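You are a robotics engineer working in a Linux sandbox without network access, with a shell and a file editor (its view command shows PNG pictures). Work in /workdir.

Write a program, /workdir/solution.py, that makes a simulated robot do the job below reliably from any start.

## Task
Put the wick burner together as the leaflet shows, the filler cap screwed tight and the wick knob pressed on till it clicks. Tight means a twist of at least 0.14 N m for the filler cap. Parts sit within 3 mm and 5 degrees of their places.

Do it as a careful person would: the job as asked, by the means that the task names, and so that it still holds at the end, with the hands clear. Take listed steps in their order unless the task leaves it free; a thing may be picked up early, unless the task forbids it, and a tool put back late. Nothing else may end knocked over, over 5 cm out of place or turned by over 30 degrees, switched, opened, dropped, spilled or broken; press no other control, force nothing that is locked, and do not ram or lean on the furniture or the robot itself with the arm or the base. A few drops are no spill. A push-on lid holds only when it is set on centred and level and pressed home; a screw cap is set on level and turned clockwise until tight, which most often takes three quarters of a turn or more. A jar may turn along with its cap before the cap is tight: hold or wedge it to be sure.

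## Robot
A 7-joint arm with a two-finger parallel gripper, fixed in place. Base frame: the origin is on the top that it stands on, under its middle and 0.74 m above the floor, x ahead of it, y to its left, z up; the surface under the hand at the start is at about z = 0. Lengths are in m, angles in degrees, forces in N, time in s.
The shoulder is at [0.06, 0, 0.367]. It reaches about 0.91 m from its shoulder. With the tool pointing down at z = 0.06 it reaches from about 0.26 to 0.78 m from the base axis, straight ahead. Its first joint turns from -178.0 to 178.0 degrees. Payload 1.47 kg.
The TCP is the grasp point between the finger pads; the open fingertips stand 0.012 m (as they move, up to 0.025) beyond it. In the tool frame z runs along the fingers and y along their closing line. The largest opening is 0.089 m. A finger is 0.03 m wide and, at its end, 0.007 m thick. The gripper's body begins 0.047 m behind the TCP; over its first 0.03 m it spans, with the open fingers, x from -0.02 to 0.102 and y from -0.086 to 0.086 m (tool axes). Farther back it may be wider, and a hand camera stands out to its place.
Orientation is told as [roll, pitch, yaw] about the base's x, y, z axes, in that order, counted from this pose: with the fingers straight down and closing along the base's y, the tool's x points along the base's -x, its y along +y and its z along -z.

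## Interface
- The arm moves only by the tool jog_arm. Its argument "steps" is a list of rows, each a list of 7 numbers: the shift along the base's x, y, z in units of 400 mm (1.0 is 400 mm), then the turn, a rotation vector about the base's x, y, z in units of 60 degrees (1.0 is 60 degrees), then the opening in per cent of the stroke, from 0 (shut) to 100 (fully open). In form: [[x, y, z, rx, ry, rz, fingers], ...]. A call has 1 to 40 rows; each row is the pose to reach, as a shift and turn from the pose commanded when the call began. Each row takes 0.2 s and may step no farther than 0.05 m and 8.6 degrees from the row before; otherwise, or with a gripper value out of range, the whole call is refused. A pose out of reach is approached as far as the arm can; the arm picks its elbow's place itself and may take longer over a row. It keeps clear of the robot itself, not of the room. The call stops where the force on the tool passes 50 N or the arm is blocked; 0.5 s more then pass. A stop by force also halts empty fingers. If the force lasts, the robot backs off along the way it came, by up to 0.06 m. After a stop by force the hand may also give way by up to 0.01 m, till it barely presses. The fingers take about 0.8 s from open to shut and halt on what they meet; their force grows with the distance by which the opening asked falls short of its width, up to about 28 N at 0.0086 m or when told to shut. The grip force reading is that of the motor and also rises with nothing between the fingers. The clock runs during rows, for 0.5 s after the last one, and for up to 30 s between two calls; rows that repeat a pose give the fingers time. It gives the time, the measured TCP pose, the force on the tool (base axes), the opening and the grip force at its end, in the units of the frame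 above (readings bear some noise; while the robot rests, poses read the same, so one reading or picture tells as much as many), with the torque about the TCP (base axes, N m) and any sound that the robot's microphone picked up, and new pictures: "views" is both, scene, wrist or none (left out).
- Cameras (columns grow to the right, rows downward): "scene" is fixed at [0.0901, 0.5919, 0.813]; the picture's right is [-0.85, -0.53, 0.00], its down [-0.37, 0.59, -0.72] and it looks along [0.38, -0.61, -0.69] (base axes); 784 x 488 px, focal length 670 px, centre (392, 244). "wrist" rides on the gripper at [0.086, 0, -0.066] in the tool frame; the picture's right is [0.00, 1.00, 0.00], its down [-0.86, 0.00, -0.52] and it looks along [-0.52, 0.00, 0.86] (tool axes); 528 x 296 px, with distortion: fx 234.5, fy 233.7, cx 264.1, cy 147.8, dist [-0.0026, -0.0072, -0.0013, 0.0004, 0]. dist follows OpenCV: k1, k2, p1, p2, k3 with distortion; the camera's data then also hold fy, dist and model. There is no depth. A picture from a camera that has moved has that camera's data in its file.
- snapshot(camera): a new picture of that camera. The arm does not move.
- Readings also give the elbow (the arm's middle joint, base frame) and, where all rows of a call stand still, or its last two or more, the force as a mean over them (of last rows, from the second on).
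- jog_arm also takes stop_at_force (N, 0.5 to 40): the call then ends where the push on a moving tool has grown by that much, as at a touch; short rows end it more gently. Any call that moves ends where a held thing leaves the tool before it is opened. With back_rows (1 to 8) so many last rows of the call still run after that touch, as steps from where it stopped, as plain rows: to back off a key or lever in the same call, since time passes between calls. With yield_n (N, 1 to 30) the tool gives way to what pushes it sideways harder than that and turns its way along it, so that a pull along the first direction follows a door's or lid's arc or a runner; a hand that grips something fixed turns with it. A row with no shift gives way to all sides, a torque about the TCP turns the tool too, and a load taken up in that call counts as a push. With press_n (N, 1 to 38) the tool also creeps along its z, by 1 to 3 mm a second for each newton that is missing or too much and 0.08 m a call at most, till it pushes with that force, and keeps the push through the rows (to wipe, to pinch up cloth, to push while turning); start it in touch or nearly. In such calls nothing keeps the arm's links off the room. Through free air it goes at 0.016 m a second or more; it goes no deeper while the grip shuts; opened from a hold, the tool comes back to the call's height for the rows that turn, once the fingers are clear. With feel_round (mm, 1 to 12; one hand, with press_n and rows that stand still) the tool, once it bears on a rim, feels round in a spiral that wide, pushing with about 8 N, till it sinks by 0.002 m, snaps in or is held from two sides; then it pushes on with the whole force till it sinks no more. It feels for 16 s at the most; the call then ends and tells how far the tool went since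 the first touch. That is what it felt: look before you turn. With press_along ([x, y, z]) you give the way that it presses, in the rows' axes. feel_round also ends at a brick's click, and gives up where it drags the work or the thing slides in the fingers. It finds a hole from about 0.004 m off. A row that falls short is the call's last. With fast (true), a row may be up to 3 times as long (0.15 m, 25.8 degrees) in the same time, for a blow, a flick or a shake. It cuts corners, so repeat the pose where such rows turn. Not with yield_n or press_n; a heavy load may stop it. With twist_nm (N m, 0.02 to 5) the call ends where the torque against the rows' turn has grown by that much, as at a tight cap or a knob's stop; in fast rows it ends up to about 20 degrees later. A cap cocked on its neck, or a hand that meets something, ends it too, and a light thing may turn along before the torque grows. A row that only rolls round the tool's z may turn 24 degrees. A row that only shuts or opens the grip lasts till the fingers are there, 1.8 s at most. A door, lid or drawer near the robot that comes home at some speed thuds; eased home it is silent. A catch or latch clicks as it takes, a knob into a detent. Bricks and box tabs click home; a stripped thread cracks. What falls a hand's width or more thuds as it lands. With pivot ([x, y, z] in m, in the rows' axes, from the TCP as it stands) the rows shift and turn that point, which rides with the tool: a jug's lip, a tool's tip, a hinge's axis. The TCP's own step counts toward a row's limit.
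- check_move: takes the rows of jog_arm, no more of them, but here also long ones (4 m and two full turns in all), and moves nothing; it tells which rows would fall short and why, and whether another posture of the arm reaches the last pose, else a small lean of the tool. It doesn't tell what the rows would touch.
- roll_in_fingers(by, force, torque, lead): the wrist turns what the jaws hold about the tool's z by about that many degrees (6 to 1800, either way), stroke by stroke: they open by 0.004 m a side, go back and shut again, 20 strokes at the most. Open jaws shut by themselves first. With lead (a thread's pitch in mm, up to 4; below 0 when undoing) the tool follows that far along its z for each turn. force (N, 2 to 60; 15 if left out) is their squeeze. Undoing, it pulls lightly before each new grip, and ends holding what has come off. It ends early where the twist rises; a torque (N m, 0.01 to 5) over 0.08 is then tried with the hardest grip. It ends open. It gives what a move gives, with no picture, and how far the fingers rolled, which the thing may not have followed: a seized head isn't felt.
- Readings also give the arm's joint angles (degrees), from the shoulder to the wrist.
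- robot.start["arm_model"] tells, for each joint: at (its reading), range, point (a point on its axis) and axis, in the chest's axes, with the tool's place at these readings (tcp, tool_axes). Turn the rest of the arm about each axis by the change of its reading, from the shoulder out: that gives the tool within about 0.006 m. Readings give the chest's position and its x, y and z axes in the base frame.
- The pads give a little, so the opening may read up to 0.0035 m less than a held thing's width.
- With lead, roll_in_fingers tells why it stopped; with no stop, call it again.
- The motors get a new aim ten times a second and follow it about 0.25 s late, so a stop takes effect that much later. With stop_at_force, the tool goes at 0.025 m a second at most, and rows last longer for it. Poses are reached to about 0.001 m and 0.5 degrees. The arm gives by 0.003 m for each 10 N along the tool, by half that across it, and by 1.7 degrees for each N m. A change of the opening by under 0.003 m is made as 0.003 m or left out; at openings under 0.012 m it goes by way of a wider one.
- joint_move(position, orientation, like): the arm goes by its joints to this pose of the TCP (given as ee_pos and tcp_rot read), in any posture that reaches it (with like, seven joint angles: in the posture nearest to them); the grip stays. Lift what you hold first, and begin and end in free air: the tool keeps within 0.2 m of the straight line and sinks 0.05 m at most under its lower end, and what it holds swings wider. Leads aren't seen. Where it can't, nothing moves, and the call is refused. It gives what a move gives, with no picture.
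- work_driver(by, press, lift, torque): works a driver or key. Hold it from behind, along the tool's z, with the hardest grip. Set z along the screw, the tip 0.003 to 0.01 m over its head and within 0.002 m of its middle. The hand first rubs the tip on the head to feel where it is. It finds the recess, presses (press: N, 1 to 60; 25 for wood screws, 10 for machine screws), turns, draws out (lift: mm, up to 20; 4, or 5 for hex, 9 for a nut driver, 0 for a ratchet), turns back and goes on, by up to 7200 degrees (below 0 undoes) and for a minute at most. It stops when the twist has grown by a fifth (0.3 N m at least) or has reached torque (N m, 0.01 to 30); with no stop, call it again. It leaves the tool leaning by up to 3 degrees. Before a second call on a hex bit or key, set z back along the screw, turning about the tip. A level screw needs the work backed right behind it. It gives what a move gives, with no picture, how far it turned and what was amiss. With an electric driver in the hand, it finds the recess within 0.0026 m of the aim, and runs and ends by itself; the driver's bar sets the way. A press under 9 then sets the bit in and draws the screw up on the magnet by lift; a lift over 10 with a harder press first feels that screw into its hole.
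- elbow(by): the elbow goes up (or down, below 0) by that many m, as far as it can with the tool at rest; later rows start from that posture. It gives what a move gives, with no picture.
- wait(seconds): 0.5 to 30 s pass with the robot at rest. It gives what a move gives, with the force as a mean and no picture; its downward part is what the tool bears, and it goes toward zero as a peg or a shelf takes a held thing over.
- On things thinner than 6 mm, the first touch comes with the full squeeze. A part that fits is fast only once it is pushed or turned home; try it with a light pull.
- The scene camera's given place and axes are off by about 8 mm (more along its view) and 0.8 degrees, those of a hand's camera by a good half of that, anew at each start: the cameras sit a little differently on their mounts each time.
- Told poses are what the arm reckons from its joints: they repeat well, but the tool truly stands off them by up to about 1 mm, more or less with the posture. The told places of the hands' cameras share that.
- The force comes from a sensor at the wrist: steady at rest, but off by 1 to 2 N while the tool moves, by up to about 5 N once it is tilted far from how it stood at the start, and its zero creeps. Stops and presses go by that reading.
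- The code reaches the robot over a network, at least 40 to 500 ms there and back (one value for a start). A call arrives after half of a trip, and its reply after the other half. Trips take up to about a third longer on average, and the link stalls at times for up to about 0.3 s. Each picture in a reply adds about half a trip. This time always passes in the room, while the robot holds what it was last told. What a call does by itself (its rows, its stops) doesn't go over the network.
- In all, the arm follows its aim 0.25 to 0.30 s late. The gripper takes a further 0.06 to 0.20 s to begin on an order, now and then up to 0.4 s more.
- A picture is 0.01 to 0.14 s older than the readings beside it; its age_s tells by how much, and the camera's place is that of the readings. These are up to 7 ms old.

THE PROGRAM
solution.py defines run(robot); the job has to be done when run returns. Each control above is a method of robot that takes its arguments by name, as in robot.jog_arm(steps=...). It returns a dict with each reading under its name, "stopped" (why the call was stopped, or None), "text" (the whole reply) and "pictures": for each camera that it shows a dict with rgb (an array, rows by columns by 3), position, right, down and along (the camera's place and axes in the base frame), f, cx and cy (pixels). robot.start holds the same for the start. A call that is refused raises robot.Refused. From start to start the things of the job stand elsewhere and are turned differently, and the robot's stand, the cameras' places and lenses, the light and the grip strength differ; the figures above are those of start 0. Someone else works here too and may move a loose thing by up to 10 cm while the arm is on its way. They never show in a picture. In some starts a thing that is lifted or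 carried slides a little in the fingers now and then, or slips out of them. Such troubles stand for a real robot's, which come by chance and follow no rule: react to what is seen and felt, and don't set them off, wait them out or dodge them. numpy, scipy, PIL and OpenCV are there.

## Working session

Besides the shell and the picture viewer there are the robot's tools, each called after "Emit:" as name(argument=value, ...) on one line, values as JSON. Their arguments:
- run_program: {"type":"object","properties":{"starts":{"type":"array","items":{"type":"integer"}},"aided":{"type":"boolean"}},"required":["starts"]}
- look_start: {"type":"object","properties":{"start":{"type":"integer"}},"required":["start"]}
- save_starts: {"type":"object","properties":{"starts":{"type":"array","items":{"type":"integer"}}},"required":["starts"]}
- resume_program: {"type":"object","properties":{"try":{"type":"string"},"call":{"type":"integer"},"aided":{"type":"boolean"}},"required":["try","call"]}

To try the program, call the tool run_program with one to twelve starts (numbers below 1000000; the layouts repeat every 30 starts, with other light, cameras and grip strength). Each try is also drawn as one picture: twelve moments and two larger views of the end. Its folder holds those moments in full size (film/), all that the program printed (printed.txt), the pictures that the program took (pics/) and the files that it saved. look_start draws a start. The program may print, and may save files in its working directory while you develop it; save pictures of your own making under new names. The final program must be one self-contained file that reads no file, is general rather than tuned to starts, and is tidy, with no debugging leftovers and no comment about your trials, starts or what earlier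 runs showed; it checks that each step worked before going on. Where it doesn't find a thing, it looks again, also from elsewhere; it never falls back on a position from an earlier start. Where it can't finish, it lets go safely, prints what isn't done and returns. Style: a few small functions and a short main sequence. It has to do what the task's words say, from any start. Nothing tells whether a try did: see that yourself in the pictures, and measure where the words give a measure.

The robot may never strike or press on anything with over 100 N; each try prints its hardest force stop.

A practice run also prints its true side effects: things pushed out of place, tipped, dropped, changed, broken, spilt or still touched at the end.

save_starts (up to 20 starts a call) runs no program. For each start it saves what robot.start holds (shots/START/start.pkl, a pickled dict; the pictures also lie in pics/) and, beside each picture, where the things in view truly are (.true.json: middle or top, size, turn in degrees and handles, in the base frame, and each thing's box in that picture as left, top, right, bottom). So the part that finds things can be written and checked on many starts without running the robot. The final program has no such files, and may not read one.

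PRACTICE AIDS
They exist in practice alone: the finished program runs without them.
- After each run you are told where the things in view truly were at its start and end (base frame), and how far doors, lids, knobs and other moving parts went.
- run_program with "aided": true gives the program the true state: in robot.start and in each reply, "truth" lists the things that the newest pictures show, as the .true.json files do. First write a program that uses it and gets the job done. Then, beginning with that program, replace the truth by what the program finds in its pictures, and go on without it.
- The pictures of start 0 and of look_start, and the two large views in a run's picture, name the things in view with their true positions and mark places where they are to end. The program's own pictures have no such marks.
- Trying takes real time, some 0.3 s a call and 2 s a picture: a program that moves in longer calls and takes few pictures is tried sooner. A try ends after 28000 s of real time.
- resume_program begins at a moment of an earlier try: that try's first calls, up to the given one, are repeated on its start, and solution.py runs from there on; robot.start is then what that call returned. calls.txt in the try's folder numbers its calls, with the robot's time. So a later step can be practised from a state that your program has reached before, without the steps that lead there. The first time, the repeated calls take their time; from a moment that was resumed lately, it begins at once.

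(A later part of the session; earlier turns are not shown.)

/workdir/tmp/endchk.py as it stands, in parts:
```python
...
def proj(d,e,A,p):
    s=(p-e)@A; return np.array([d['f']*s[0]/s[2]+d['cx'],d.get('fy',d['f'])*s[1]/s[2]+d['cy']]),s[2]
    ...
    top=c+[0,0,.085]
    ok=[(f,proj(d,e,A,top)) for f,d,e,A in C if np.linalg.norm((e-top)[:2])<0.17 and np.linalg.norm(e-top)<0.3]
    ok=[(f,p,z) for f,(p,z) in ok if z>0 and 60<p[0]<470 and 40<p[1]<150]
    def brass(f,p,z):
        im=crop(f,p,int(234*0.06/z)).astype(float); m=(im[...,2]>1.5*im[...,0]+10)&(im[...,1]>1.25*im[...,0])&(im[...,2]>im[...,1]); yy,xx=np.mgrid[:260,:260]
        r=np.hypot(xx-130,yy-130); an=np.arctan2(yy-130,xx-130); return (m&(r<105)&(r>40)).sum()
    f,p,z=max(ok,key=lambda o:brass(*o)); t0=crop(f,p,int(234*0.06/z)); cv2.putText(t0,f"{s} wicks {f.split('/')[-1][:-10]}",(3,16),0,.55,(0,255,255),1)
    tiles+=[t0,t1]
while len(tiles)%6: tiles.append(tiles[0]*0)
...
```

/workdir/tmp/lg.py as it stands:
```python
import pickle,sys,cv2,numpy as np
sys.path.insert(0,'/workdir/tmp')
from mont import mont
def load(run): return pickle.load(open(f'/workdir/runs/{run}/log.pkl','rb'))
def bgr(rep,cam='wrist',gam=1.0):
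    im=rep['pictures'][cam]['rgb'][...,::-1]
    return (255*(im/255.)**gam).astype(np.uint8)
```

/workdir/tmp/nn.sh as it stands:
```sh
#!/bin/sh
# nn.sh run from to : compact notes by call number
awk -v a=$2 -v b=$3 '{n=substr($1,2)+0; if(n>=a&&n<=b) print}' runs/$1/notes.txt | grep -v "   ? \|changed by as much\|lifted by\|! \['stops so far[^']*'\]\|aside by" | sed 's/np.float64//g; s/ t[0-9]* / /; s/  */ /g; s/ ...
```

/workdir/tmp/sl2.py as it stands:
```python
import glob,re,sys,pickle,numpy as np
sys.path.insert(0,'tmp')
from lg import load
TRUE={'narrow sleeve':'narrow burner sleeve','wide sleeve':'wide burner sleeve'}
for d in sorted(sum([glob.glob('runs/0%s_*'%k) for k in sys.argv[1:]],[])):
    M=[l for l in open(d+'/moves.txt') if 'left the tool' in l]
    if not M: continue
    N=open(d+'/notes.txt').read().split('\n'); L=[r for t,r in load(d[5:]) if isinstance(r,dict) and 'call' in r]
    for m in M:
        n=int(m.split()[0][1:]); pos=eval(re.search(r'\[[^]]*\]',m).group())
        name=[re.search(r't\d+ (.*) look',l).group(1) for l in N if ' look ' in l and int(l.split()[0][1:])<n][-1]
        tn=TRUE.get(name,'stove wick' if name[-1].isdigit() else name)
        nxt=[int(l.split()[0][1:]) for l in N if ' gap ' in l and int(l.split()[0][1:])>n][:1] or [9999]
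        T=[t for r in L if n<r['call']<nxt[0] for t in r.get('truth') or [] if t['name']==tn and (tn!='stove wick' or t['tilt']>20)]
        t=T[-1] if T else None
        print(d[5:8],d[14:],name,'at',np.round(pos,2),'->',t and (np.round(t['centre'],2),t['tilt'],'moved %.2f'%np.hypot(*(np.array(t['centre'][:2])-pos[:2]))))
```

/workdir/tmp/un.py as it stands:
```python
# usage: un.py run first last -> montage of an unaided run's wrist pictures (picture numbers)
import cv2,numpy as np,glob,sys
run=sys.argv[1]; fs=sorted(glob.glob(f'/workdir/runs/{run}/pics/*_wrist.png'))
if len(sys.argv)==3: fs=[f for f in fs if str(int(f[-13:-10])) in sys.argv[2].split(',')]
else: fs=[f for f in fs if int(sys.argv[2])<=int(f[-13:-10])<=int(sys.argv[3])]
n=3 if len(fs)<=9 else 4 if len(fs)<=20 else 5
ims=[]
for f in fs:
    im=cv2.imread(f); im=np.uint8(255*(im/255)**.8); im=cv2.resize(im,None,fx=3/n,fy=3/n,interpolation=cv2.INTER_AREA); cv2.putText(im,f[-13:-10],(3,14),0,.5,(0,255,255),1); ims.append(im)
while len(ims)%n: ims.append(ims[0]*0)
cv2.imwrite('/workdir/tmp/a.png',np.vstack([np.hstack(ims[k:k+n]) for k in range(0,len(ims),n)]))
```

View /workdir/tmp/a.png

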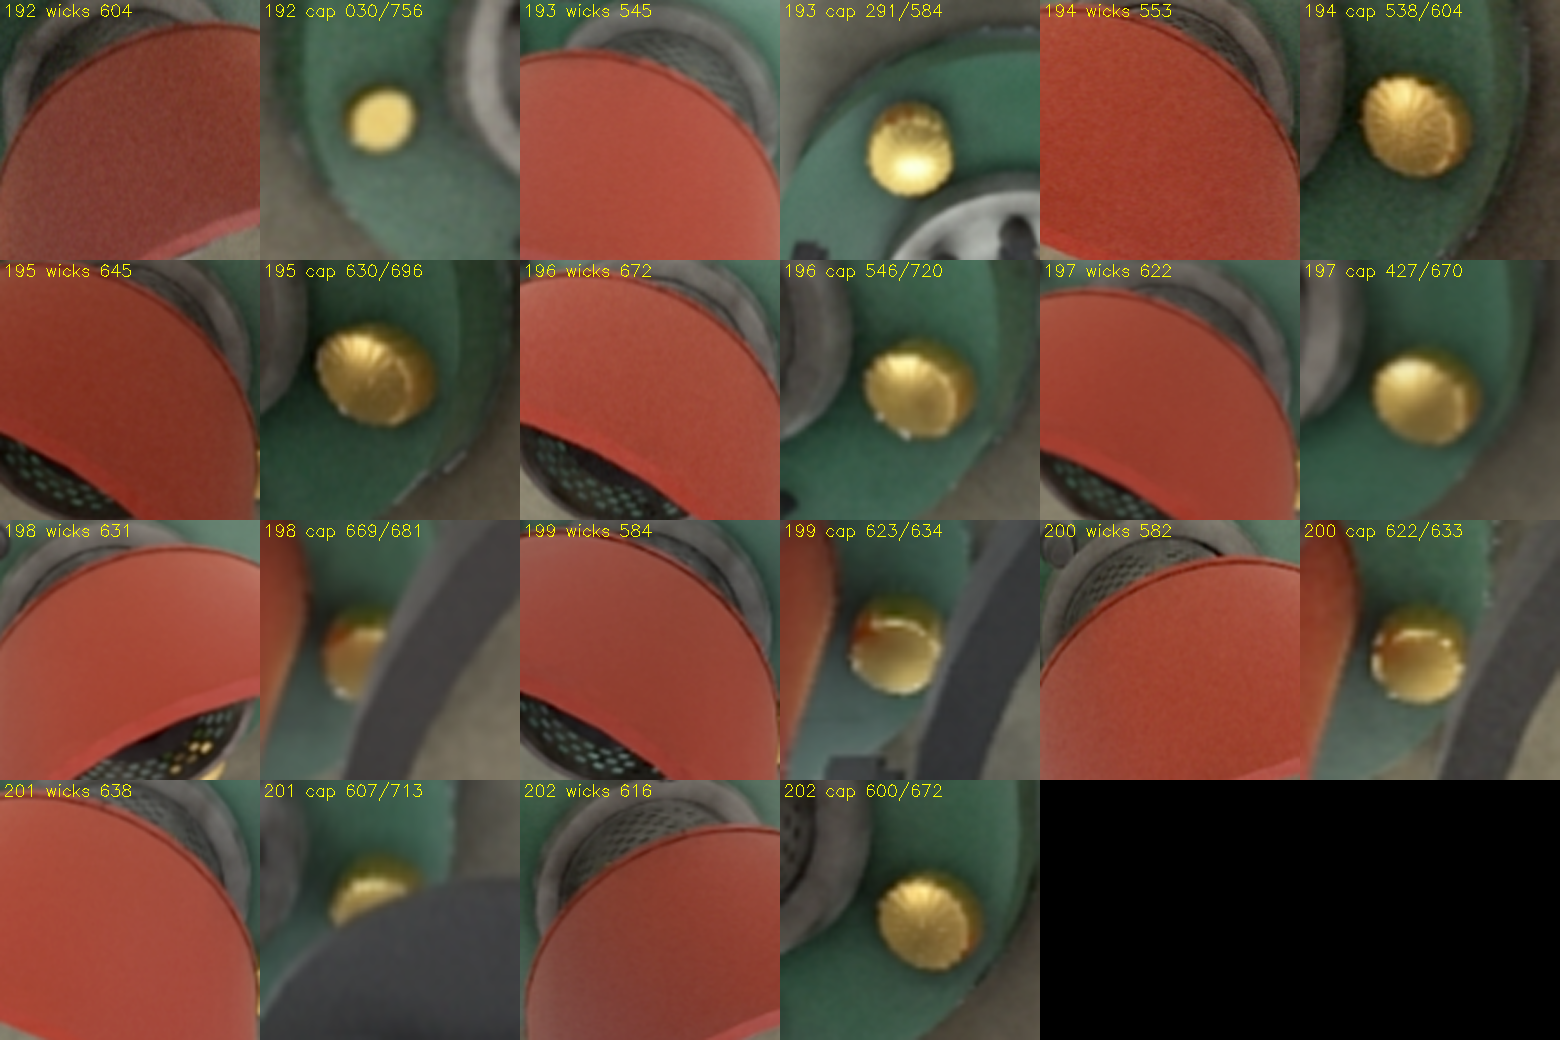

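```bash
cd /workdir && sed -i 's/&(im\[...,2\]>im\[...,1\]); yy/\&(im[...,2]>im[...,1])\&(im[...,1]>0.72*im[...,2]); yy/' tmp/endchk.py && python - <<'EOF'
s=open('/workdir/tmp/endchk.py').read()
s=s.replace("ok=[(f,proj(d,e,A,top)) for f,d,e,A in C if np.linalg.norm((e-top)[:2])<0.17 and np.linalg.norm(e-top)<0.3]","ok=[(f,proj(d,e,A,top)) for f,d,e,A in C if np.linalg.norm((e-top)[:2])<0.25 and np.linalg.norm(e-top)<0.42]")
s=s.replace("return (m&(r<105)&(r>40)).sum()","return sum((m&(r<105)&(r>40)&(np.floor((an+np.pi)/(np.pi/6))==k)).sum()**.3 for k in range(12))")
s=s.replace("tiles+=[t0,t1]","tiles+=[t0] if 'W' in __import__('os').environ else [t0,t1]")
open('/workdir/tmp/endchk.py','w').write(s)
EOF
W=1 python tmp/endchk.py 046 192:0.532,-0.162,136 193:0.456,0.26,179 194:0.504,-0.088,178 195:0.516,-0.028,180 196:0.501,-0.063,178 197:0.493,-0.041,176 198:0.503,-0.096,-179 199:0.5,-0.05,-174 200:0.502,-0.063,-175 201:0.512,-0.089,-178 202:0.375,0.323,-135
```

```text
(no output)
```

View /workdir/tmp/a.png

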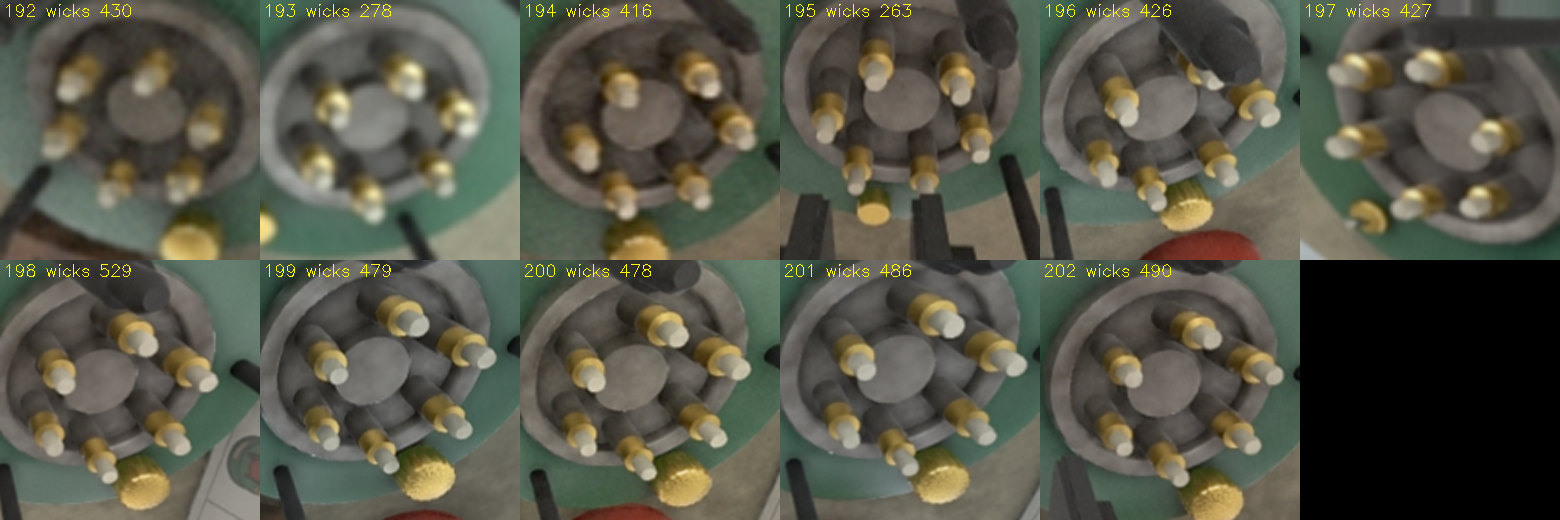

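```bash
cd /workdir && cp solution.py tmp/final_046.py && rm -rf tmp/dev_046 && cp -r dev tmp/dev_046 && ./build.sh && cat tmp/nq.sh && cat dev/devlog.py
```

```text
#!/bin/sh
# compact notes without the routine looks
sh /workdir/tmp/nn.sh $1 ${2:-0} ${3:-9999} 170 | grep -v "by grip\|sighted\|tank above\|chose.*lean -19\|chose.*lean 0 room 20\|chose.*lean -\?15 room 20\|hardest press of base[^']*'\]" | sed 's/flame spreader/SPR/g; s/pan support/SUP/g; s/ yaw .*//; s/ 0\. \]/]/g; s/the commanded pose.*//' | cut -c1-${4:-130}
import pickle,time
LOG=[]; TXT=[]; SPY=[]; T0=time.process_time()
def note(*a): TXT.append(('#%d t%.0f '%(SPY[0].n,SPY[0].last['time_s']) if SPY else '')+' '.join(str(x) for x in a))
def things(rep):
    D={}
    for t in rep.get('truth') or []: D.setdefault(t['name'],[]).append(t)
    return D
class Spy:
    def __init__(s,robot): s._r=robot; s.start=robot.start; s.Refused=robot.Refused; s.last=s.seen=robot.start; s.tag=''; s.n=0; s.verbose=False; SPY[:]=[s]; LOG[:]=[('start',robot.start)]; TXT[:]=[]; s.known=things(robot.start); s.calls=[]
    def __getattr__(s,name):
        f=getattr(s._r,name)
        def g(**kw):
            s.n+=1; rep=f(**kw)
            if name=='snapshot':
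                s.seen=rep; s.known.update(things(rep))
                LOG.append((s.tag,dict(s.last,pictures=rep['pictures'],truth=rep.get('truth'),call=s.n)))
            elif name!='check_move':
                s.last=rep
                extra=[l for l in rep['text'].split('\n') if l.split(':')[0] not in ('time_s','ee_pos','tcp_rot','force','ft_torque','finger_gap','grip_force','joint angles','elbow','chest position','chest axes','mean force','stops so far',"joints allow a turn about the tool's z of")]
                line='#%d %s t=%.0f %s %s F %s T %s gap %s %s J %s %s %s'%(s.n,name[:4],rep['time_s'],rep['ee_pos'],rep['tcp_rot'],rep['force'],rep['ft_torque'],rep['finger_gap'],rep['grip_force'],rep['joint angles'],{k:v for k,v in kw.items() if k!='steps'} or '',extra or '')
                s.calls.append(line)
                if extra: note('   !',extra)
            return rep
        return g
def dump():
    note('cpu %.0f'%(time.process_time()-T0))
    pickle.dump(LOG,open('log.pkl','wb')); open('notes.txt','w').write('\n'.join(TXT)+'\n'); open('moves.txt','w').write('\n'.join(SPY[0].calls)+'\n')

np.set_printoptions(suppress=True,linewidth=200,precision=4)
TRUE={'tank':'stove tank','narrow sleeve':'narrow burner sleeve','wide sleeve':'wide burner sleeve',**{f'wick {k}':'stove wick' for k in range(1,7)}}
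def report(arm,name,pose,what,**more):
    ts=arm.robot.known.get(TRUE.get(name,name))
    LOG[-1][1].setdefault('est',[]).append((name,what,np.array(pose),more)) if isinstance(LOG[-1][1],dict) else 0
    if not ts: return note(name,what,pose)
    t=min(ts,key=lambda t:np.linalg.norm(np.array(t['centre'])-pose[:3]))
    note(name,what,pose[:3].round(3),'true-est',((np.r_[t['centre'][:2],t['foot_top_z'][0]]-pose[:3])*1e3).round(1),'tilt',t['tilt'],'yaw',t['yaw'],pose[3:].round(1),'' if TRUE.get(name,name) in things(arm.robot.seen) else '(old)')
def check_hold(arm, what):
    if not arm.robot.known: return
    arm.robot.tag = arm.part.name + " " + what
    arm.shot(); report(arm, arm.part.name, arm.carried, what + " by grip", hold=arm.hold.copy())
```

Emit:
run_program(starts=[192,196,201], aided=true)

```text
start 192: the program ran to its end; ended at 1035 s after 558 calls; force stops 0; side effects: none; picture: runs/047_start192/film.png
truly, at the start (base frame, m): stove tank middle [0.532, -0.161, 0.086], turned 136.0 degrees; stove wick middle [0.436, -0.017, 0.025], turned 132.0 degrees; stove wick middle [0.412, 0.01, 0.025], turned 132.0 degrees; stove wick middle [0.388, 0.036, 0.025], turned 132.0 degrees; stove wick middle [0.409, -0.041, 0.025], turned 132.0 degrees; stove wick middle [0.385, -0.015, 0.025], turned 132.0 degrees; stove wick middle [0.361, 0.012, 0.025], turned 132.0 degrees; narrow burner sleeve middle [0.673, -0.255, 0.036], turned 130.0 degrees; flame spreader middle [0.754, -0.196, 0.012], turned 116.0 degrees; wide burner sleeve middle [0.575, -0.373, 0.039], turned 130.0 degrees; wind shield middle [0.275, -0.104, 0.049], turned 128.0 degrees; pan support middle [0.656, -0.566, 0.013], turned 120.0 degrees; filler cap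 middle [0.681, -0.343, 0.009], turned 117.0 degrees; wick knob middle [0.498, 0.077, 0.011], turned 140.0 degrees; wick holder middle [0.398, -0.002, 0.011], turned 132.0 degrees
truly, at the end (base frame, m): stove tank middle [0.532, -0.162, 0.086], turned 136.0 degrees; stove wick middle [0.539, -0.13, 0.081], turned 80.0 degrees; stove wick middle [0.508, -0.139, 0.081], turned 40.0 degrees; stove wick middle [0.5, -0.172, 0.081], turned 23.0 degrees; stove wick middle [0.563, -0.153, 0.081], turned 119.0 degrees; narrow burner sleeve middle [0.532, -0.163, 0.094], turned 81.0 degrees; flame spreader middle [0.533, -0.163, 0.135], turned 102.0 degrees; wide burner sleeve middle [0.532, -0.162, 0.097], turned 150.0 degrees; wind shield middle [0.532, -0.161, 0.101], turned 128.0 degrees; pan support middle [0.527, -0.167, 0.173], turned 136.0 degrees; filler cap middle [0.448, -0.142, 0.062], turned 112.0 degrees; wick knob middle [0.591, -0.1, 0.069], turned 169.0 degrees; wick holder middle [0.398, -0.003, 0.011], turned 132.0 degrees

start 196: the program ran to its end; ended at 1457 s after 623 calls; force stops 0; side effects: none; picture: runs/047_start196/film.png
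truly, at the start (base frame, m): stove tank middle [0.501, -0.061, 0.086], turned 177.0 degrees; stove wick middle [0.346, 0.043, 0.025], turned 157.0 degrees; stove wick middle [0.313, 0.057, 0.025], turned 157.0 degrees; stove wick middle [0.28, 0.071, 0.025], turned 157.0 degrees; stove wick middle [0.332, 0.01, 0.025], turned 157.0 degrees; stove wick middle [0.299, 0.024, 0.025], turned 157.0 degrees; stove wick middle [0.266, 0.038, 0.025], turned 157.0 degrees; narrow burner sleeve middle [0.661, 0.01, 0.036], turned -172.0 degrees; flame spreader middle [0.755, 0.087, 0.012], turned -159.0 degrees; wide burner sleeve middle [0.684, -0.09, 0.039], turned 176.0 degrees; wind shield middle [0.267, -0.186, 0.049], turned 172.0 degrees; pan support middle [0.751, -0.258, 0.013], turned 169.0 degrees; filler cap middle [0.889, -0.027, 0.009], turned 171.0 degrees; wick knob middle [0.272, -0.069, 0.011], turned -158.0 degrees; leaflet middle [0.395, -0.408, 0.133], turned 180.0 degrees; wick holder middle [0.306, 0.041, 0.011], turned 157.0 degrees
truly, at the end (base frame, m): stove tank middle [0.501, -0.061, 0.086], turned 177.0 degrees; stove wick middle [0.486, -0.033, 0.081], turned 154.0 degrees; stove wick middle [0.468, -0.061, 0.081], turned 113.0 degrees; stove wick middle [0.483, -0.089, 0.081], turned -155.0 degrees; stove wick middle [0.517, -0.091, 0.081], turned 153.0 degrees; stove wick middle [0.534, -0.063, 0.081], turned 22.0 degrees; stove wick middle [0.519, -0.034, 0.081], turned 4.0 degrees; narrow burner sleeve middle [0.661, 0.01, 0.036], turned -172.0 degrees; flame spreader middle [0.755, 0.087, 0.012], turned -159.0 degrees; wide burner sleeve middle [0.684, -0.09, 0.039], turned 176.0 degrees; wind shield middle [0.267, -0.186, 0.049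], turned 172.0 degrees; pan support middle [0.746, -0.256, 0.013], turned 170.0 degrees; filler cap middle [0.735, -0.246, 0.009], turned 153.0 degrees; wick knob middle [0.272, -0.069, 0.011], turned -158.0 degrees; wick holder middle [0.306, 0.04, 0.011], turned 156.0 degrees
filler cap: the filler cap has slipped away
filler cap: the filler cap is not to be seen
filler cap: the filler cap is not to be seen
filler cap: the filler cap is not to be seen
filler cap: the filler cap is not to be seen
filler cap: the filler cap is not to be seen
filler cap: the filler cap is not to be seen
filler cap: the filler cap is not to be seen
Not done: filler cap, wick knob, narrow sleeve, wide sleeve, flame spreader, wind shield, pan support (the filler cap could not be fitted)

start 201: the program ran to its end; ended at 1278 s after 722 calls; force stops 0; side effects: none; picture: runs/047_start201/film.png
truly, at the start (base frame, m): stove tank middle [0.513, -0.089, 0.086], turned -178.0 degrees; stove wick middle [0.371, 0.114, 0.025], turned 180.0 degrees; stove wick middle [0.335, 0.114, 0.025], turned 180.0 degrees; stove wick middle [0.299, 0.115, 0.025], turned 180.0 degrees; stove wick middle [0.37, 0.078, 0.025], turned 180.0 degrees; stove wick middle [0.334, 0.078, 0.025], turned 180.0 degrees; stove wick middle [0.298, 0.079, 0.025], turned 180.0 degrees; narrow burner sleeve middle [0.573, 0.088, 0.036], turned -161.0 degrees; flame spreader middle [0.77, 0.053, 0.012], turned -156.0 degrees; wide burner sleeve middle [0.691, -0.109, 0.039], turned -168.0 degrees; wind shield middle [0.269, -0.103, 0.049], turned 180.0 degrees; pan support middle [0.865, -0.204, 0.013], turned 169.0 degrees; filler cap middle [0.869, 0.02, 0.009], turned -149.0 degrees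; wick knob middle [0.202, 0.007, 0.011], turned 161.0 degrees; leaflet middle [0.368, -0.361, 0.133], turned -179.0 degrees
truly, at the end (base frame, m): stove tank middle [0.512, -0.089, 0.086], turned -178.0 degrees; stove wick middle [0.528, -0.06, 0.081], turned 93.0 degrees; stove wick middle [0.546, -0.088, 0.081], turned 7.0 degrees; stove wick middle [0.53, -0.117, 0.081], turned -177.0 degrees; stove wick middle [0.496, -0.061, 0.081], turned 161.0 degrees; narrow burner sleeve middle [0.513, -0.089, 0.094], turned -53.0 degrees; flame spreader middle [0.514, -0.089, 0.135], turned -167.0 degrees; wide burner sleeve middle [0.513, -0.088, 0.097], turned -168.0 degrees; wind shield middle [0.513, -0.088, 0.101], turned -160.0 degrees; pan support middle [0.512, -0.095, 0.173], turned -178.0 degrees; filler cap middle [0.439, -0.134, 0.062], turned -168.0 degrees; wick knob middle [0.51, -0.003, 0.069], turned 3.0 degrees; wick holder middle [0.334, 0.097, 0.011], turned 179.0 degrees; leaflet middle [0.368, -0.361, 0.133], turned -179.0 degrees
wick 6: the wick 6 has slipped away
narrow sleeve: the narrow sleeve has slipped away
```

```bash
cd /workdir && ls runs | cut -c1-3 | uniq -c | tr '\n' ' '; python tmp/sl2.py 24 25 26 27 28 29 30 31 32 33 34 36 37 38 39 40 41 42 43 44 47 2>&1 | sed 's/array//' | tail -70; sh tmp/nq.sh 047_start196 270 360 | tail -40
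```

```text
      1 002       1 004       1 005       1 006       1 007       2 008       1 009       1 010       1 011       1 012       1 013       1 014       1 015       1 016       1 017      12 018       1 019       2 020       6 021       1 022       3 023       1 024      12 025      12 026       3 027       4 028       4 029      12 030      12 031       4 032      12 033      10 034      12 035       1 036       1 037       1 038       1 039       1 040       1 041      12 042       6 043      12 044       1 045      12 046       3 047 Traceback (most recent call last):
  File "/workdir/tmp/sl2.py", line 6, in <module>
    M=[l for l in open(d+'/moves.txt') if 'left the tool' in l]
                  ~~~~^^^^^^^^^^^^^^^^
FileNotFoundError: [Errno 2] No such file or directory: 'runs/024_start9/moves.txt'
#272 gap 0.0304 [0.5, 0.2, -0.5]
#278 chose #0 of 110 twist -0 lean 24 room 20.0  [-12. 46. -7. 98. 18. 13. -12.]
#278 aside at [ 0.7367 -0.246 0. 0. 0. 40. ]
#282 foot above seat -0.4 [1.5, 0.5, 0.5]
#289 filler cap above 0.04 [ 0.66 -0.189]  [ 75.3 -57.] tilt 0
#293 filler cap above 0.08 [ 0.797 -0.553]  [-62.4 307.5] tilt 0
#305 filler cap scan 0.13 [0.731 0.123]  [ 3.5 -369.3] tilt 0
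#310 filler cap above 0.11 [0.48 0.143]  [ 254.8 -389.] tilt 0
#323 filler cap scan 0.14 [0.754 0.126]  [ -18.9 -371.7] tilt 0
#329 filler cap above 0.16 [0.758 0.125]  [ -23.4 -370.7] tilt 0
#329 TROUBLE filler cap the filler cap is not to be seen
#330 filler cap trouble [0.754 0.126]  [ -18.9 -371.7] tilt 0
#336 filler cap above 0.12 [0.552 0.143]  [ 183.3 -389.3] tilt 0
#340 filler cap above 0.18 [0.759 0.125]  [ -23.8 -370.5] tilt 0
#352 filler cap scan 0.13 [0.755 0.124]  [ -20.2 -369.7] tilt 0
#357 filler cap above 0.11 [0.584 0.143]  [ 150.8 -388.9] tilt 0
```

View /workdir/runs/047_start196/film.png

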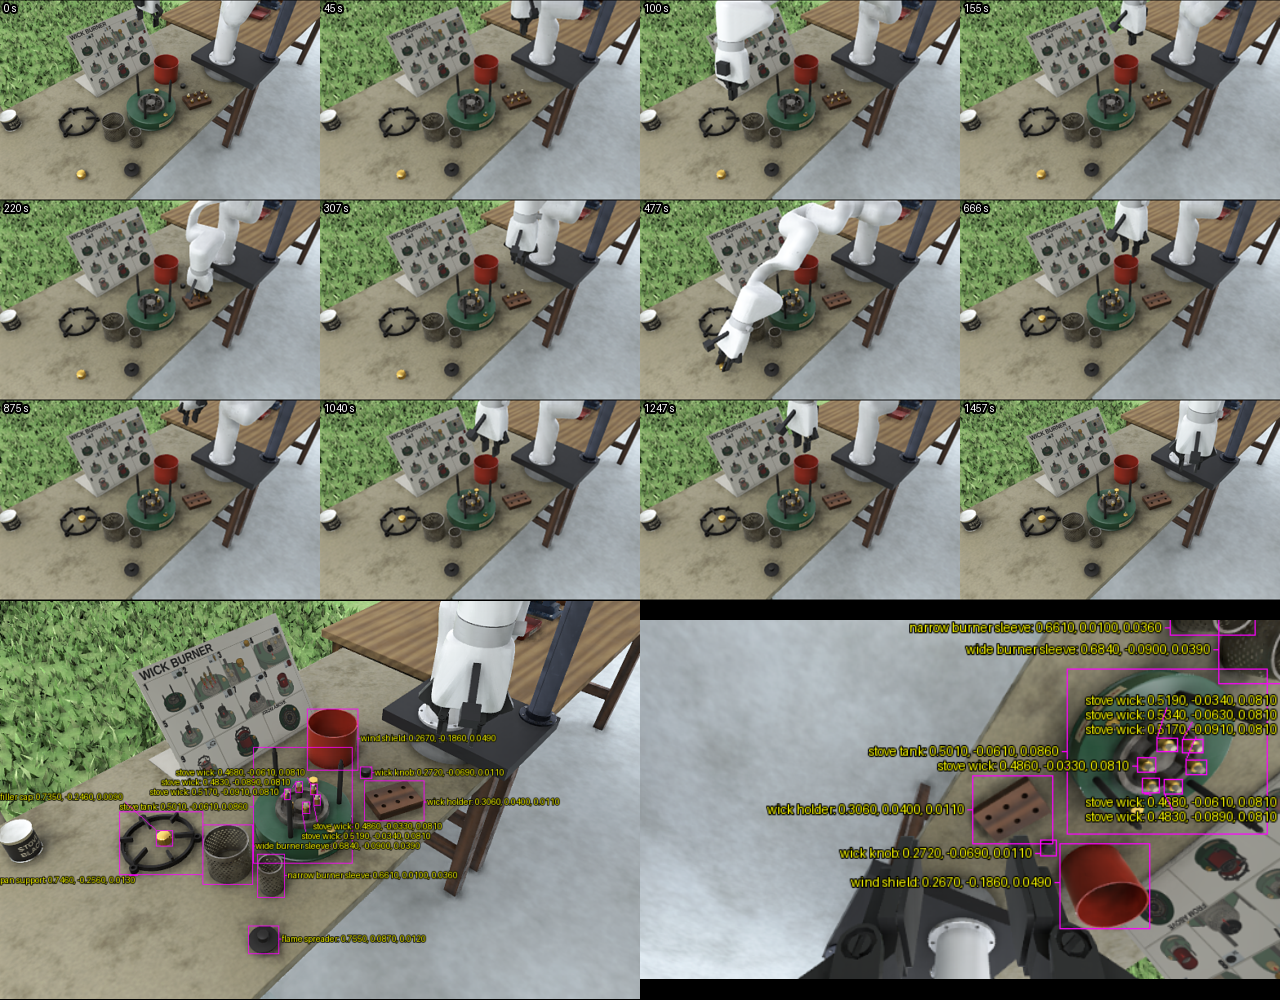

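```bash
cd /workdir && sh tmp/nq.sh 047_start196 235 290; sed -i "s#    M=\[l for l in open(d+'/moves.txt')#    if not __import__('os').path.exists(d+'/moves.txt'): continue\n    M=[l for l in open(d+'/moves.txt')#" tmp/sl2.py; python tmp/sl2.py 25 26 27 28 29 30 31 32 33 34 42 44 47 2>&1 | sed 's/array//' | tail -70
```

```text
#237 wick 6 done 0.68 off 0.3 [ 0.519 -0.034 0.06 ]  [0.4 0.1] tilt 0
#237 ===== filler cap
#243 filler cap above 0.80 [ 0.888 -0.028]  [0.9 1.1] tilt 0
#246 chose #0 of 25 twist -0 lean 35 room 14.6  [-4. 60. 2. 76. -6. 9. 4.]
#247 filler cap look 0.64 drawback 0 width 30 [ 0.888 -0.028]  [0.8 0.7] tilt 0
#250 gap 0.0304 [0.1, 0.2, -0.3]
#252 ! ['stopped in row 3: the held thing left the tool; 
#252 TROUBLE filler cap the filler cap has slipped away
#253 filler cap trouble [ 0.888 -0.028]  [-38.2 1.7] tilt 0
#260 filler cap above 0.76 [ 0.845 -0.023]  [ 4.7 -3.] tilt 0
#265 examined 2 [0.76, 0.76, 0.5, 0.54, 0.75, 0.75]
#265 filler cap examined standing [ 0.849 -0.026]  [ 1.2 -0.1] tilt 0
#268 chose #0 of 96 twist 5 lean 24 room 14.9  [ 0. 58. -3. 74. 10. 24. -11.]
#269 filler cap look 0.61 drawback 0 width 30 [ 0.85 -0.026]  [ 0.3 -0.1] tilt 0
#272 gap 0.0304 [0.5, 0.2, -0.5]
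#278 chose #0 of 110 twist -0 lean 24 room 20.0  [-12. 46. -7. 98. 18. 13. -12.]
#278 aside at [ 0.7367 -0.246 0. 0. 0. 40. ]
#282 foot above seat -0.4 [1.5, 0.5, 0.5]
#289 filler cap above 0.04 [ 0.66 -0.189]  [ 75.3 -57.] tilt 0
025 61 wick knob at [ 0.13 -0.37  0.06] -> (([ 0.11, -0.35,  0.01]), 78, 'moved 0.03')
025 62 flame spreader at [0.75 0.09 0.08] -> (([0.74, 0.08, 0.01]), 0, 'moved 0.01')
025 76 filler cap at [ 0.52 -0.27  0.06] -> (([ 0.52, -0.27,  0.01]), 0, 'moved 0.00')
025 78 wind shield at [ 0.25 -0.16  0.14] -> (([ 0.28, -0.12,  0.05]), 0, 'moved 0.06')
026 103 narrow sleeve at [0.57 0.43 0.11] -> (([0.56, 0.44, 0.04]), 0, 'moved 0.01')
026 103 pan support at [0.72 0.15 0.3 ] -> (([0.73, 0.09, 0.01]), 0, 'moved 0.07')
026 75 wind shield at [ 0.24 -0.2   0.41] -> (([-0.  , -0.31,  0.05]), 180, 'moved 0.27')
026 82 pan support at [0.69 0.37 0.11] -> (([0.64, 0.35, 0.01]), 0, 'moved 0.05')
026 90 filler cap at [0.78 0.01 0.33] -> (([0.8 , 0.02, 0.01]), 180, 'moved 0.02')
026 90 filler cap at [ 0.64 -0.31  0.32] -> (([ 0.66, -0.28,  0.01]), 180, 'moved 0.03')
026 90 filler cap at [ 0.66 -0.28  0.11] -> None
026 90 filler cap at [ 0.64 -0.27  0.06] -> (([ 0.64, -0.27,  0.01]), 180, 'moved 0.00')
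026 93 wide sleeve at [ 0.71 -0.08  0.34] -> (([-0.9 ,  1.93, -0.7 ]), 90, 'moved 2.58')
026 94 wide sleeve at [ 0.69 -0.07  0.33] -> (([ 0.68, -0.11,  0.04]), 0, 'moved 0.04')
026 95 filler cap at [0.81 0.07 0.06] -> (([0.81, 0.07, 0.01]), 0, 'moved 0.00')
027 1 wide sleeve at [ 0.12 -0.45  0.15] -> (([ 0.15, -0.42,  0.04]), 0, 'moved 0.04')
027 15 filler cap at [0.82 0.07 0.06] -> (([0.83, 0.07, 0.01]), 0, 'moved 0.00')
029 15 filler cap at [ 0.46 -0.24  0.18] -> None
029 15 filler cap at [ 0.53 -0.21  0.11] -> (([ 0.51, -0.2 ,  0.02]), 90, 'moved 0.01')
029 33 filler cap at [ 0.77 -0.03  0.06] -> (([ 0.77, -0.03,  0.01]), 0, 'moved 0.00')
029 33 filler cap at [ 0.55 -0.3   0.33] -> (([ 0.42, -0.3 ,  0.02]), 90, 'moved 0.13')
030 122 wick knob at [ 0.5  -0.17  0.33] -> (([ 0.83, -0.3 ,  0.01]), 78, 'moved 0.35')
030 126 flame spreader at [ 0.36 -0.53  0.34] -> (([ 0.47, -0.5 ,  0.01]), 0, 'moved 0.12')
030 126 flame spreader at [ 0.47 -0.5   0.23] -> (([ 0.46, -0.54,  0.01]), 0, 'moved 0.04')
030 129 narrow sleeve at [ 0.68 -0.36  0.16] -> (([ 0.56, -0.41,  0.03]), 89, 'moved 0.13')
030 130 wick knob at [ 0.6  -0.22  0.13] -> (([ 0.6 , -0.1 ,  0.01]), 79, 'moved 0.11')
031 136 filler cap at [ 0.62 -0.28  0.11] -> None
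031 136 filler cap at [ 0.62 -0.29  0.06] -> (([ 0.63, -0.3 ,  0.01]), 180, 'moved 0.02')
031 136 filler cap at [ 0.46 -0.24  0.11] -> (([ 0.46, -0.24,  0.01]), 0, 'moved 0.00')
031 137 wick 5 at [ 0.51 -0.17  0.35] -> (([ 0.53, -0.19,  0.01]), 90, 'moved 0.02')
031 140 narrow sleeve at [ 0.64 -0.05  0.37] -> (([ 0.59, -0.34,  0.02]), 90, 'moved 0.29')
031 140 wide sleeve at [ 0.69 -0.17  0.35] -> (([ 0.81, -0.3 ,  0.04]), 180, 'moved 0.18')
031 141 wick 6 at [0.52 0.   0.35] -> (([0.52, 0.01, 0.01]), 90, 'moved 0.01')
031 142 filler cap at [0.46 0.55 0.24] -> (([0.47, 0.56, 0.01]), 180, 'moved 0.01')
031 142 pan support at [0.6  0.41 0.32] -> (([0.56, 0.46, 0.01]), 180, 'moved 0.07')
032 15 narrow sleeve at [ 0.71 -0.02  0.32] -> (([ 0.7 , -0.02,  0.04]), 0, 'moved 0.01')
032 33 wick knob at [ 0.36 -0.26  0.12] -> (([ 0.22, -0.17,  0.01]), 180, 'moved 0.17')
033 147 wind shield at [ 0.25 -0.1   0.19] -> (([ 0.21, -0.11,  0.05]), 0, 'moved 0.04')
033 151 pan support at [ 0.77 -0.14  0.06] -> (([ 0.73, -0.2 ,  0.01]), 0, 'moved 0.07')
033 153 flame spreader at [0.69 0.01 0.34] -> (([ 0.67, -0.36,  0.01]), 0, 'moved 0.37')
033 153 flame spreader at [ 0.64 -0.09  0.34] -> (([ 0.75, -0.27,  0.01]), 0, 'moved 0.21')
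034 1 wick 1 at [ 0.24 -0.43  0.35] -> (([ 0.24, -0.44,  0.01]), 79, 'moved 0.01')
034 15 wick 1 at [ 0.46 -0.19  0.3 ] -> (([ 0.31, -0.11,  0.01]), 90, 'moved 0.18')
034 15 wick 1 at [ 0.4  -0.18  0.3 ] -> (([ 0.35, -0.18,  0.01]), 90, 'moved 0.06')
034 17 wick 1 at [ 0.59 -0.26  0.29] -> (([ 0.59, -0.27,  0.01]), 90, 'moved 0.02')
034 17 wick 1 at [ 0.21 -0.34  0.35] -> (([ 0.16, -0.33,  0.01]), 90, 'moved 0.06')
034 17 wick 1 at [ 0.4  -0.19  0.31] -> (([ 0.67, -0.25,  0.01]), 90, 'moved 0.27')
034 20 wick 1 at [ 0.65 -0.31  0.19] -> (([ 0.65, -0.33,  0.01]), 90, 'moved 0.02')
034 20 wick 1 at [ 0.67 -0.35  0.04] -> (([ 0.67, -0.4 ,  0.01]), 90, 'moved 0.05')
034 20 wick knob at [ 0.42 -0.21  0.07] -> (([ 0.38, -0.2 ,  0.01]), 49, 'moved 0.04')
034 20 wick knob at [ 0.68 -0.33  0.2 ] -> (([ 0.8 , -0.01,  0.01]), 78, 'moved 0.34')
034 20 wick knob at [ 0.69 -0.04  0.29] -> (([ 0.75, -0.05,  0.01]), 180, 'moved 0.06')
034 9 wick 1 at [ 0.65 -0.23  0.07] -> (([ 0.68, -0.24,  0.01]), 90, 'moved 0.03')
042 170 flame spreader at [0.74 0.07 0.27] -> (([0.81, 0.07, 0.01]), 0, 'moved 0.08')
042 177 wide sleeve at [ 0.61 -0.06  0.38] -> (([ 0.74, -0.13,  0.04]), 90, 'moved 0.14')
044 183 filler cap at [ 0.75 -0.03  0.26] -> (([ 0.76, -0.03,  0.01]), 0, 'moved 0.02')
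044 186 wind shield at [ 0.16 -0.34  0.18] -> (([ 0.13, -0.32,  0.05]), 0, 'moved 0.03')
047 196 filler cap at [ 0.84 -0.03  0.11] -> (([ 0.85, -0.03,  0.01]), 0, 'moved 0.01')
047 201 wick 6 at [0.37 0.12 0.08] -> None
047 201 narrow sleeve at [0.58 0.02 0.37] -> (([0.57, 0.08, 0.04]), 0, 'moved 0.07')
```

```bash
cd /workdir && for s in 192 196 201; do echo == $s; ls runs/046_start$s/pics | grep wrist.png | cut -d_ -f1 | sort -n | tail -32 | tr '\n' ' '; echo; done; python tmp/un.py 046_start196 575 680
```

```text
== 192
504 507 517 522 526 530 534 543 546 555 560 564 572 575 584 589 592 601 604 613 618 630 634 645 649 657 660 678 682 691 694 756 
== 196
463 473 476 484 488 491 501 504 512 517 521 531 534 542 546 549 559 562 645 648 652 656 661 669 672 680 685 697 700 709 712 720 
== 201
502 505 523 527 535 540 560 564 568 577 580 588 593 597 607 610 618 622 625 634 638 646 651 664 668 680 683 688 692 702 705 713 
```

View /workdir/tmp/a.png

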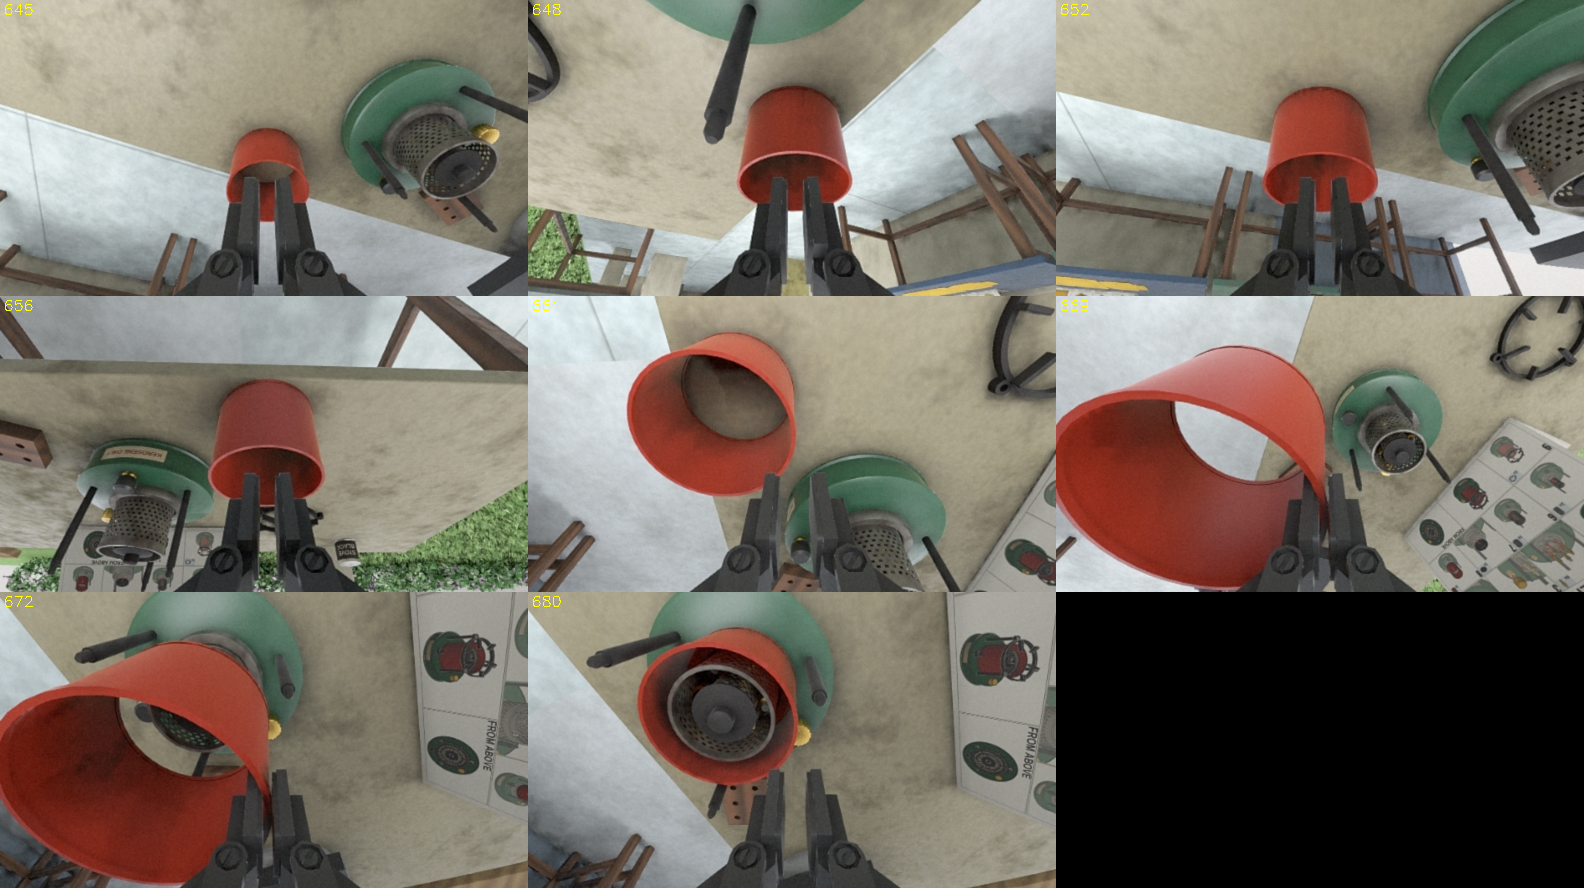

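```bash
cd /workdir && python tmp/un.py 046_start196 546,549,559,562,672,680 && cp tmp/a.png tmp/b.png && python tmp/un.py 046_start192 630,634,645,649,657,660,678,682,691,694,756 && awk '$1>505 && $1<600' runs/046_start196/calls.txt | awk '{printf "%s %s %s; ", $1,$2,substr($4,1,4)}'; echo; awk '$1>570' runs/046_start192/calls.txt | awk '{printf "%s %s %s; ", $1,$2,substr($4,1,4)}'
```

```text
506 979.5 jog_; 507 980.6 jog_; 508 980.7 snap; 509 981.3 chec; 510 985.4 jog_; 511 985.6 snap; 512 987.3 jog_; 513 990.6 jog_; 514 992.9 jog_; 515 994.0 jog_; 516 995.5 jog_; 517 996.4 jog_; 518 997.5 jog_; 519 999.9 jog_; 520 1001.2 jog_; 521 1002.0 jog_; 522 1003.1 jog_; 523 1005.5 jog_; 524 1006.8 jog_; 525 1007.7 jog_; 526 1008.8 jog_; 527 1011.1 jog_; 528 1012.5 jog_; 529 1013.4 jog_; 530 1014.5 jog_; 531 1016.8 jog_; 532 1018.3 jog_; 533 1019.2 jog_; 534 1020.2 jog_; 535 1022.6 jog_; 536 1024.2 jog_; 537 1025.5 jog_; 538 1026.4 jog_; 539 1027.6 jog_; 540 1029.6 jog_; 541 1031.1 jog_; 542 1031.9 jog_; 543 1033.0 jog_; 544 1035.4 jog_; 545 1036.8 jog_; 546 1037.7 jog_; 547 1039.0 jog_; 548 1041.1 jog_; 549 1042.3 jog_; 550 1043.2 jog_; 551 1044.3 jog_; 552 1046.4 jog_; 553 1047.7 jog_; 554 1048.5 jog_; 555 1049.6 jog_; 556 1052.2 jog_; 557 1053.6 jog_; 558 1054.5 jog_; 559 1055.6 jog_; 560 1058.1 jog_; 561 1059.7 jog_; 562 1060.6 jog_; 563 1061.7 jog_; 564 1064.2 jog_; 565 1065.6 jog_; 566 1066.5 jog_; 567 1067.5 jog_; 568 1069.8 jog_; 569 1071.3 jog_; 570 1072.1 jog_; 571 1073.4 jog_; 572 1075.1 jog_; 573 1076.6 jog_; 574 1077.4 jog_; 575 1078.5 jog_; 576 1080.3 jog_; 577 1081.7 jog_; 578 1082.6 jog_; 579 1083.8 jog_; 580 1086.5 jog_; 581 1087.9 jog_; 582 1088.7 jog_; 583 1091.0 jog_; 584 1091.7 chec; 585 1096.1 jog_; 586 1097.5 jog_; 587 1099.0 jog_; 588 1101.3 jog_; 589 1105.1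 jog_; 590 1105.4 chec; 591 1108.5 jog_; 592 1108.6 snap; 593 1110.2 chec; 594 1114.5 jog_; 595 1114.6 snap; 596 1114.9 chec; 597 1119.1 jog_; 598 1120.8 jog_; 599 1121.0 snap; 
571 1128.1 jog_; 572 1129.0 jog_; 573 1130.7 jog_; 574 1131.0 chec; 575 1135.3 jog_; 576 1136.2 jog_; 577 1136.4 snap; 578 1136.9 chec; 579 1141.6 jog_; 580 1142.5 jog_; 581 1142.6 snap; 582 1143.9 jog_; 583 1146.5 jog_; 584 1147.7 jog_; 585 1149.0 jog_; 586 1151.6 jog_; 587 1156.1 jog_; 588 1157.6 jog_; 589 1157.8 chec; 590 1162.0 jog_; 591 1162.1 snap; 592 1163.1 chec; 593 1167.5 jog_; 594 1169.9 jog_; 595 1170.1 snap; 596 1171.4 jog_; 597 1174.1 jog_; 598 1176.0 jog_; 599 1177.7 jog_; 600 1179.0 jog_; 601 1179.2 chec; 602 1183.1 jog_; 603 1183.3 snap; 604 1183.8 chec; 605 1187.1 jog_; 606 1187.2 snap; 607 1189.5 jog_; 608 1191.5 jog_; 609 1197.4 jog_; 610 1199.7 jog_; 611 1200.1 chec; 612 1204.4 jog_; 613 1207.1 jog_; 614 1211.5 jog_; 615 1216.0 jog_; 616 1217.4 jog_; 617 1218.9 jog_; 618 1220.4 jog_; 619 1225.0 jog_; 620 1226.7 jog_; 621 1226.9 chec; 622 1231.1 jog_; 623 1231.2 snap; 624 1231.7 chec; 625 1236.0 jog_; 626 1237.2 jog_; 627 1237.3 snap; 628 1238.6 jog_; 629 1241.3 jog_; 630 1243.0 jog_; 631 1244.6 jog_; 632 1245.9 jog_; 633 1246.1 chec; 634 1250.4 jog_; 635 1253.3 jog_; 636 1253.5 snap; 637 1254.0 chec; 638 1257.1 jog_; 639 1257.3 snap; 640 1259.5 jog_; 641 1261.5 jog_; 642 1263.8 jog_; 643 1265.1 jog_; 644 1266.0 jog_; 645 1267.2 jog_; 646 1269.2 jog_; 647 1270.6 jog_; 648 1271.5 jog_; 649 1272.7 jog_; 650 1274.9 jog_; 651 1276.4 jog_; 652 1277.3 jog_; 653 1278.4 jog_; 654 1280.5 jog_; 655 1281.8 jog_; 656 1282.8 jog_; 657 1283.9 jog_; 658 1286.3 jog_; 659 1287.7 jog_; 660 1288.6 jog_; 661 1289.9 jog_; 662 1292.0 jog_; 663 1293.4 jog_; 664 1294.3 jog_; 665 1295.5 jog_; 666 1297.6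 jog_; 667 1299.2 jog_; 668 1300.1 jog_; 669 1301.2 jog_; 670 1303.4 jog_; 671 1304.8 jog_; 672 1305.9 jog_; 673 1307.2 jog_; 674 1309.2 jog_; 675 1310.7 jog_; 676 1311.6 jog_; 677 1312.7 jog_; 678 1314.8 jog_; 679 1316.5 jog_; 680 1317.4 jog_; 681 1318.5 jog_; 682 1320.5 jog_; 683 1321.9 jog_; 684 1322.9 jog_; 685 1324.0 jog_; 686 1326.1 jog_; 687 1327.6 jog_; 688 1328.6 jog_; 689 1329.7 jog_; 690 1332.2 jog_; 691 1333.8 jog_; 692 1334.7 jog_; 693 1335.9 jog_; 694 1339.9 jog_; 695 1341.5 jog_; 696 1342.8 jog_; 697 1344.3 jog_; 698 1345.8 jog_; 699 1347.2 jog_; 700 1347.3 snap; 701 1348.9 jog_; 702 1351.5 jog_; 703 1352.8 join; 
```

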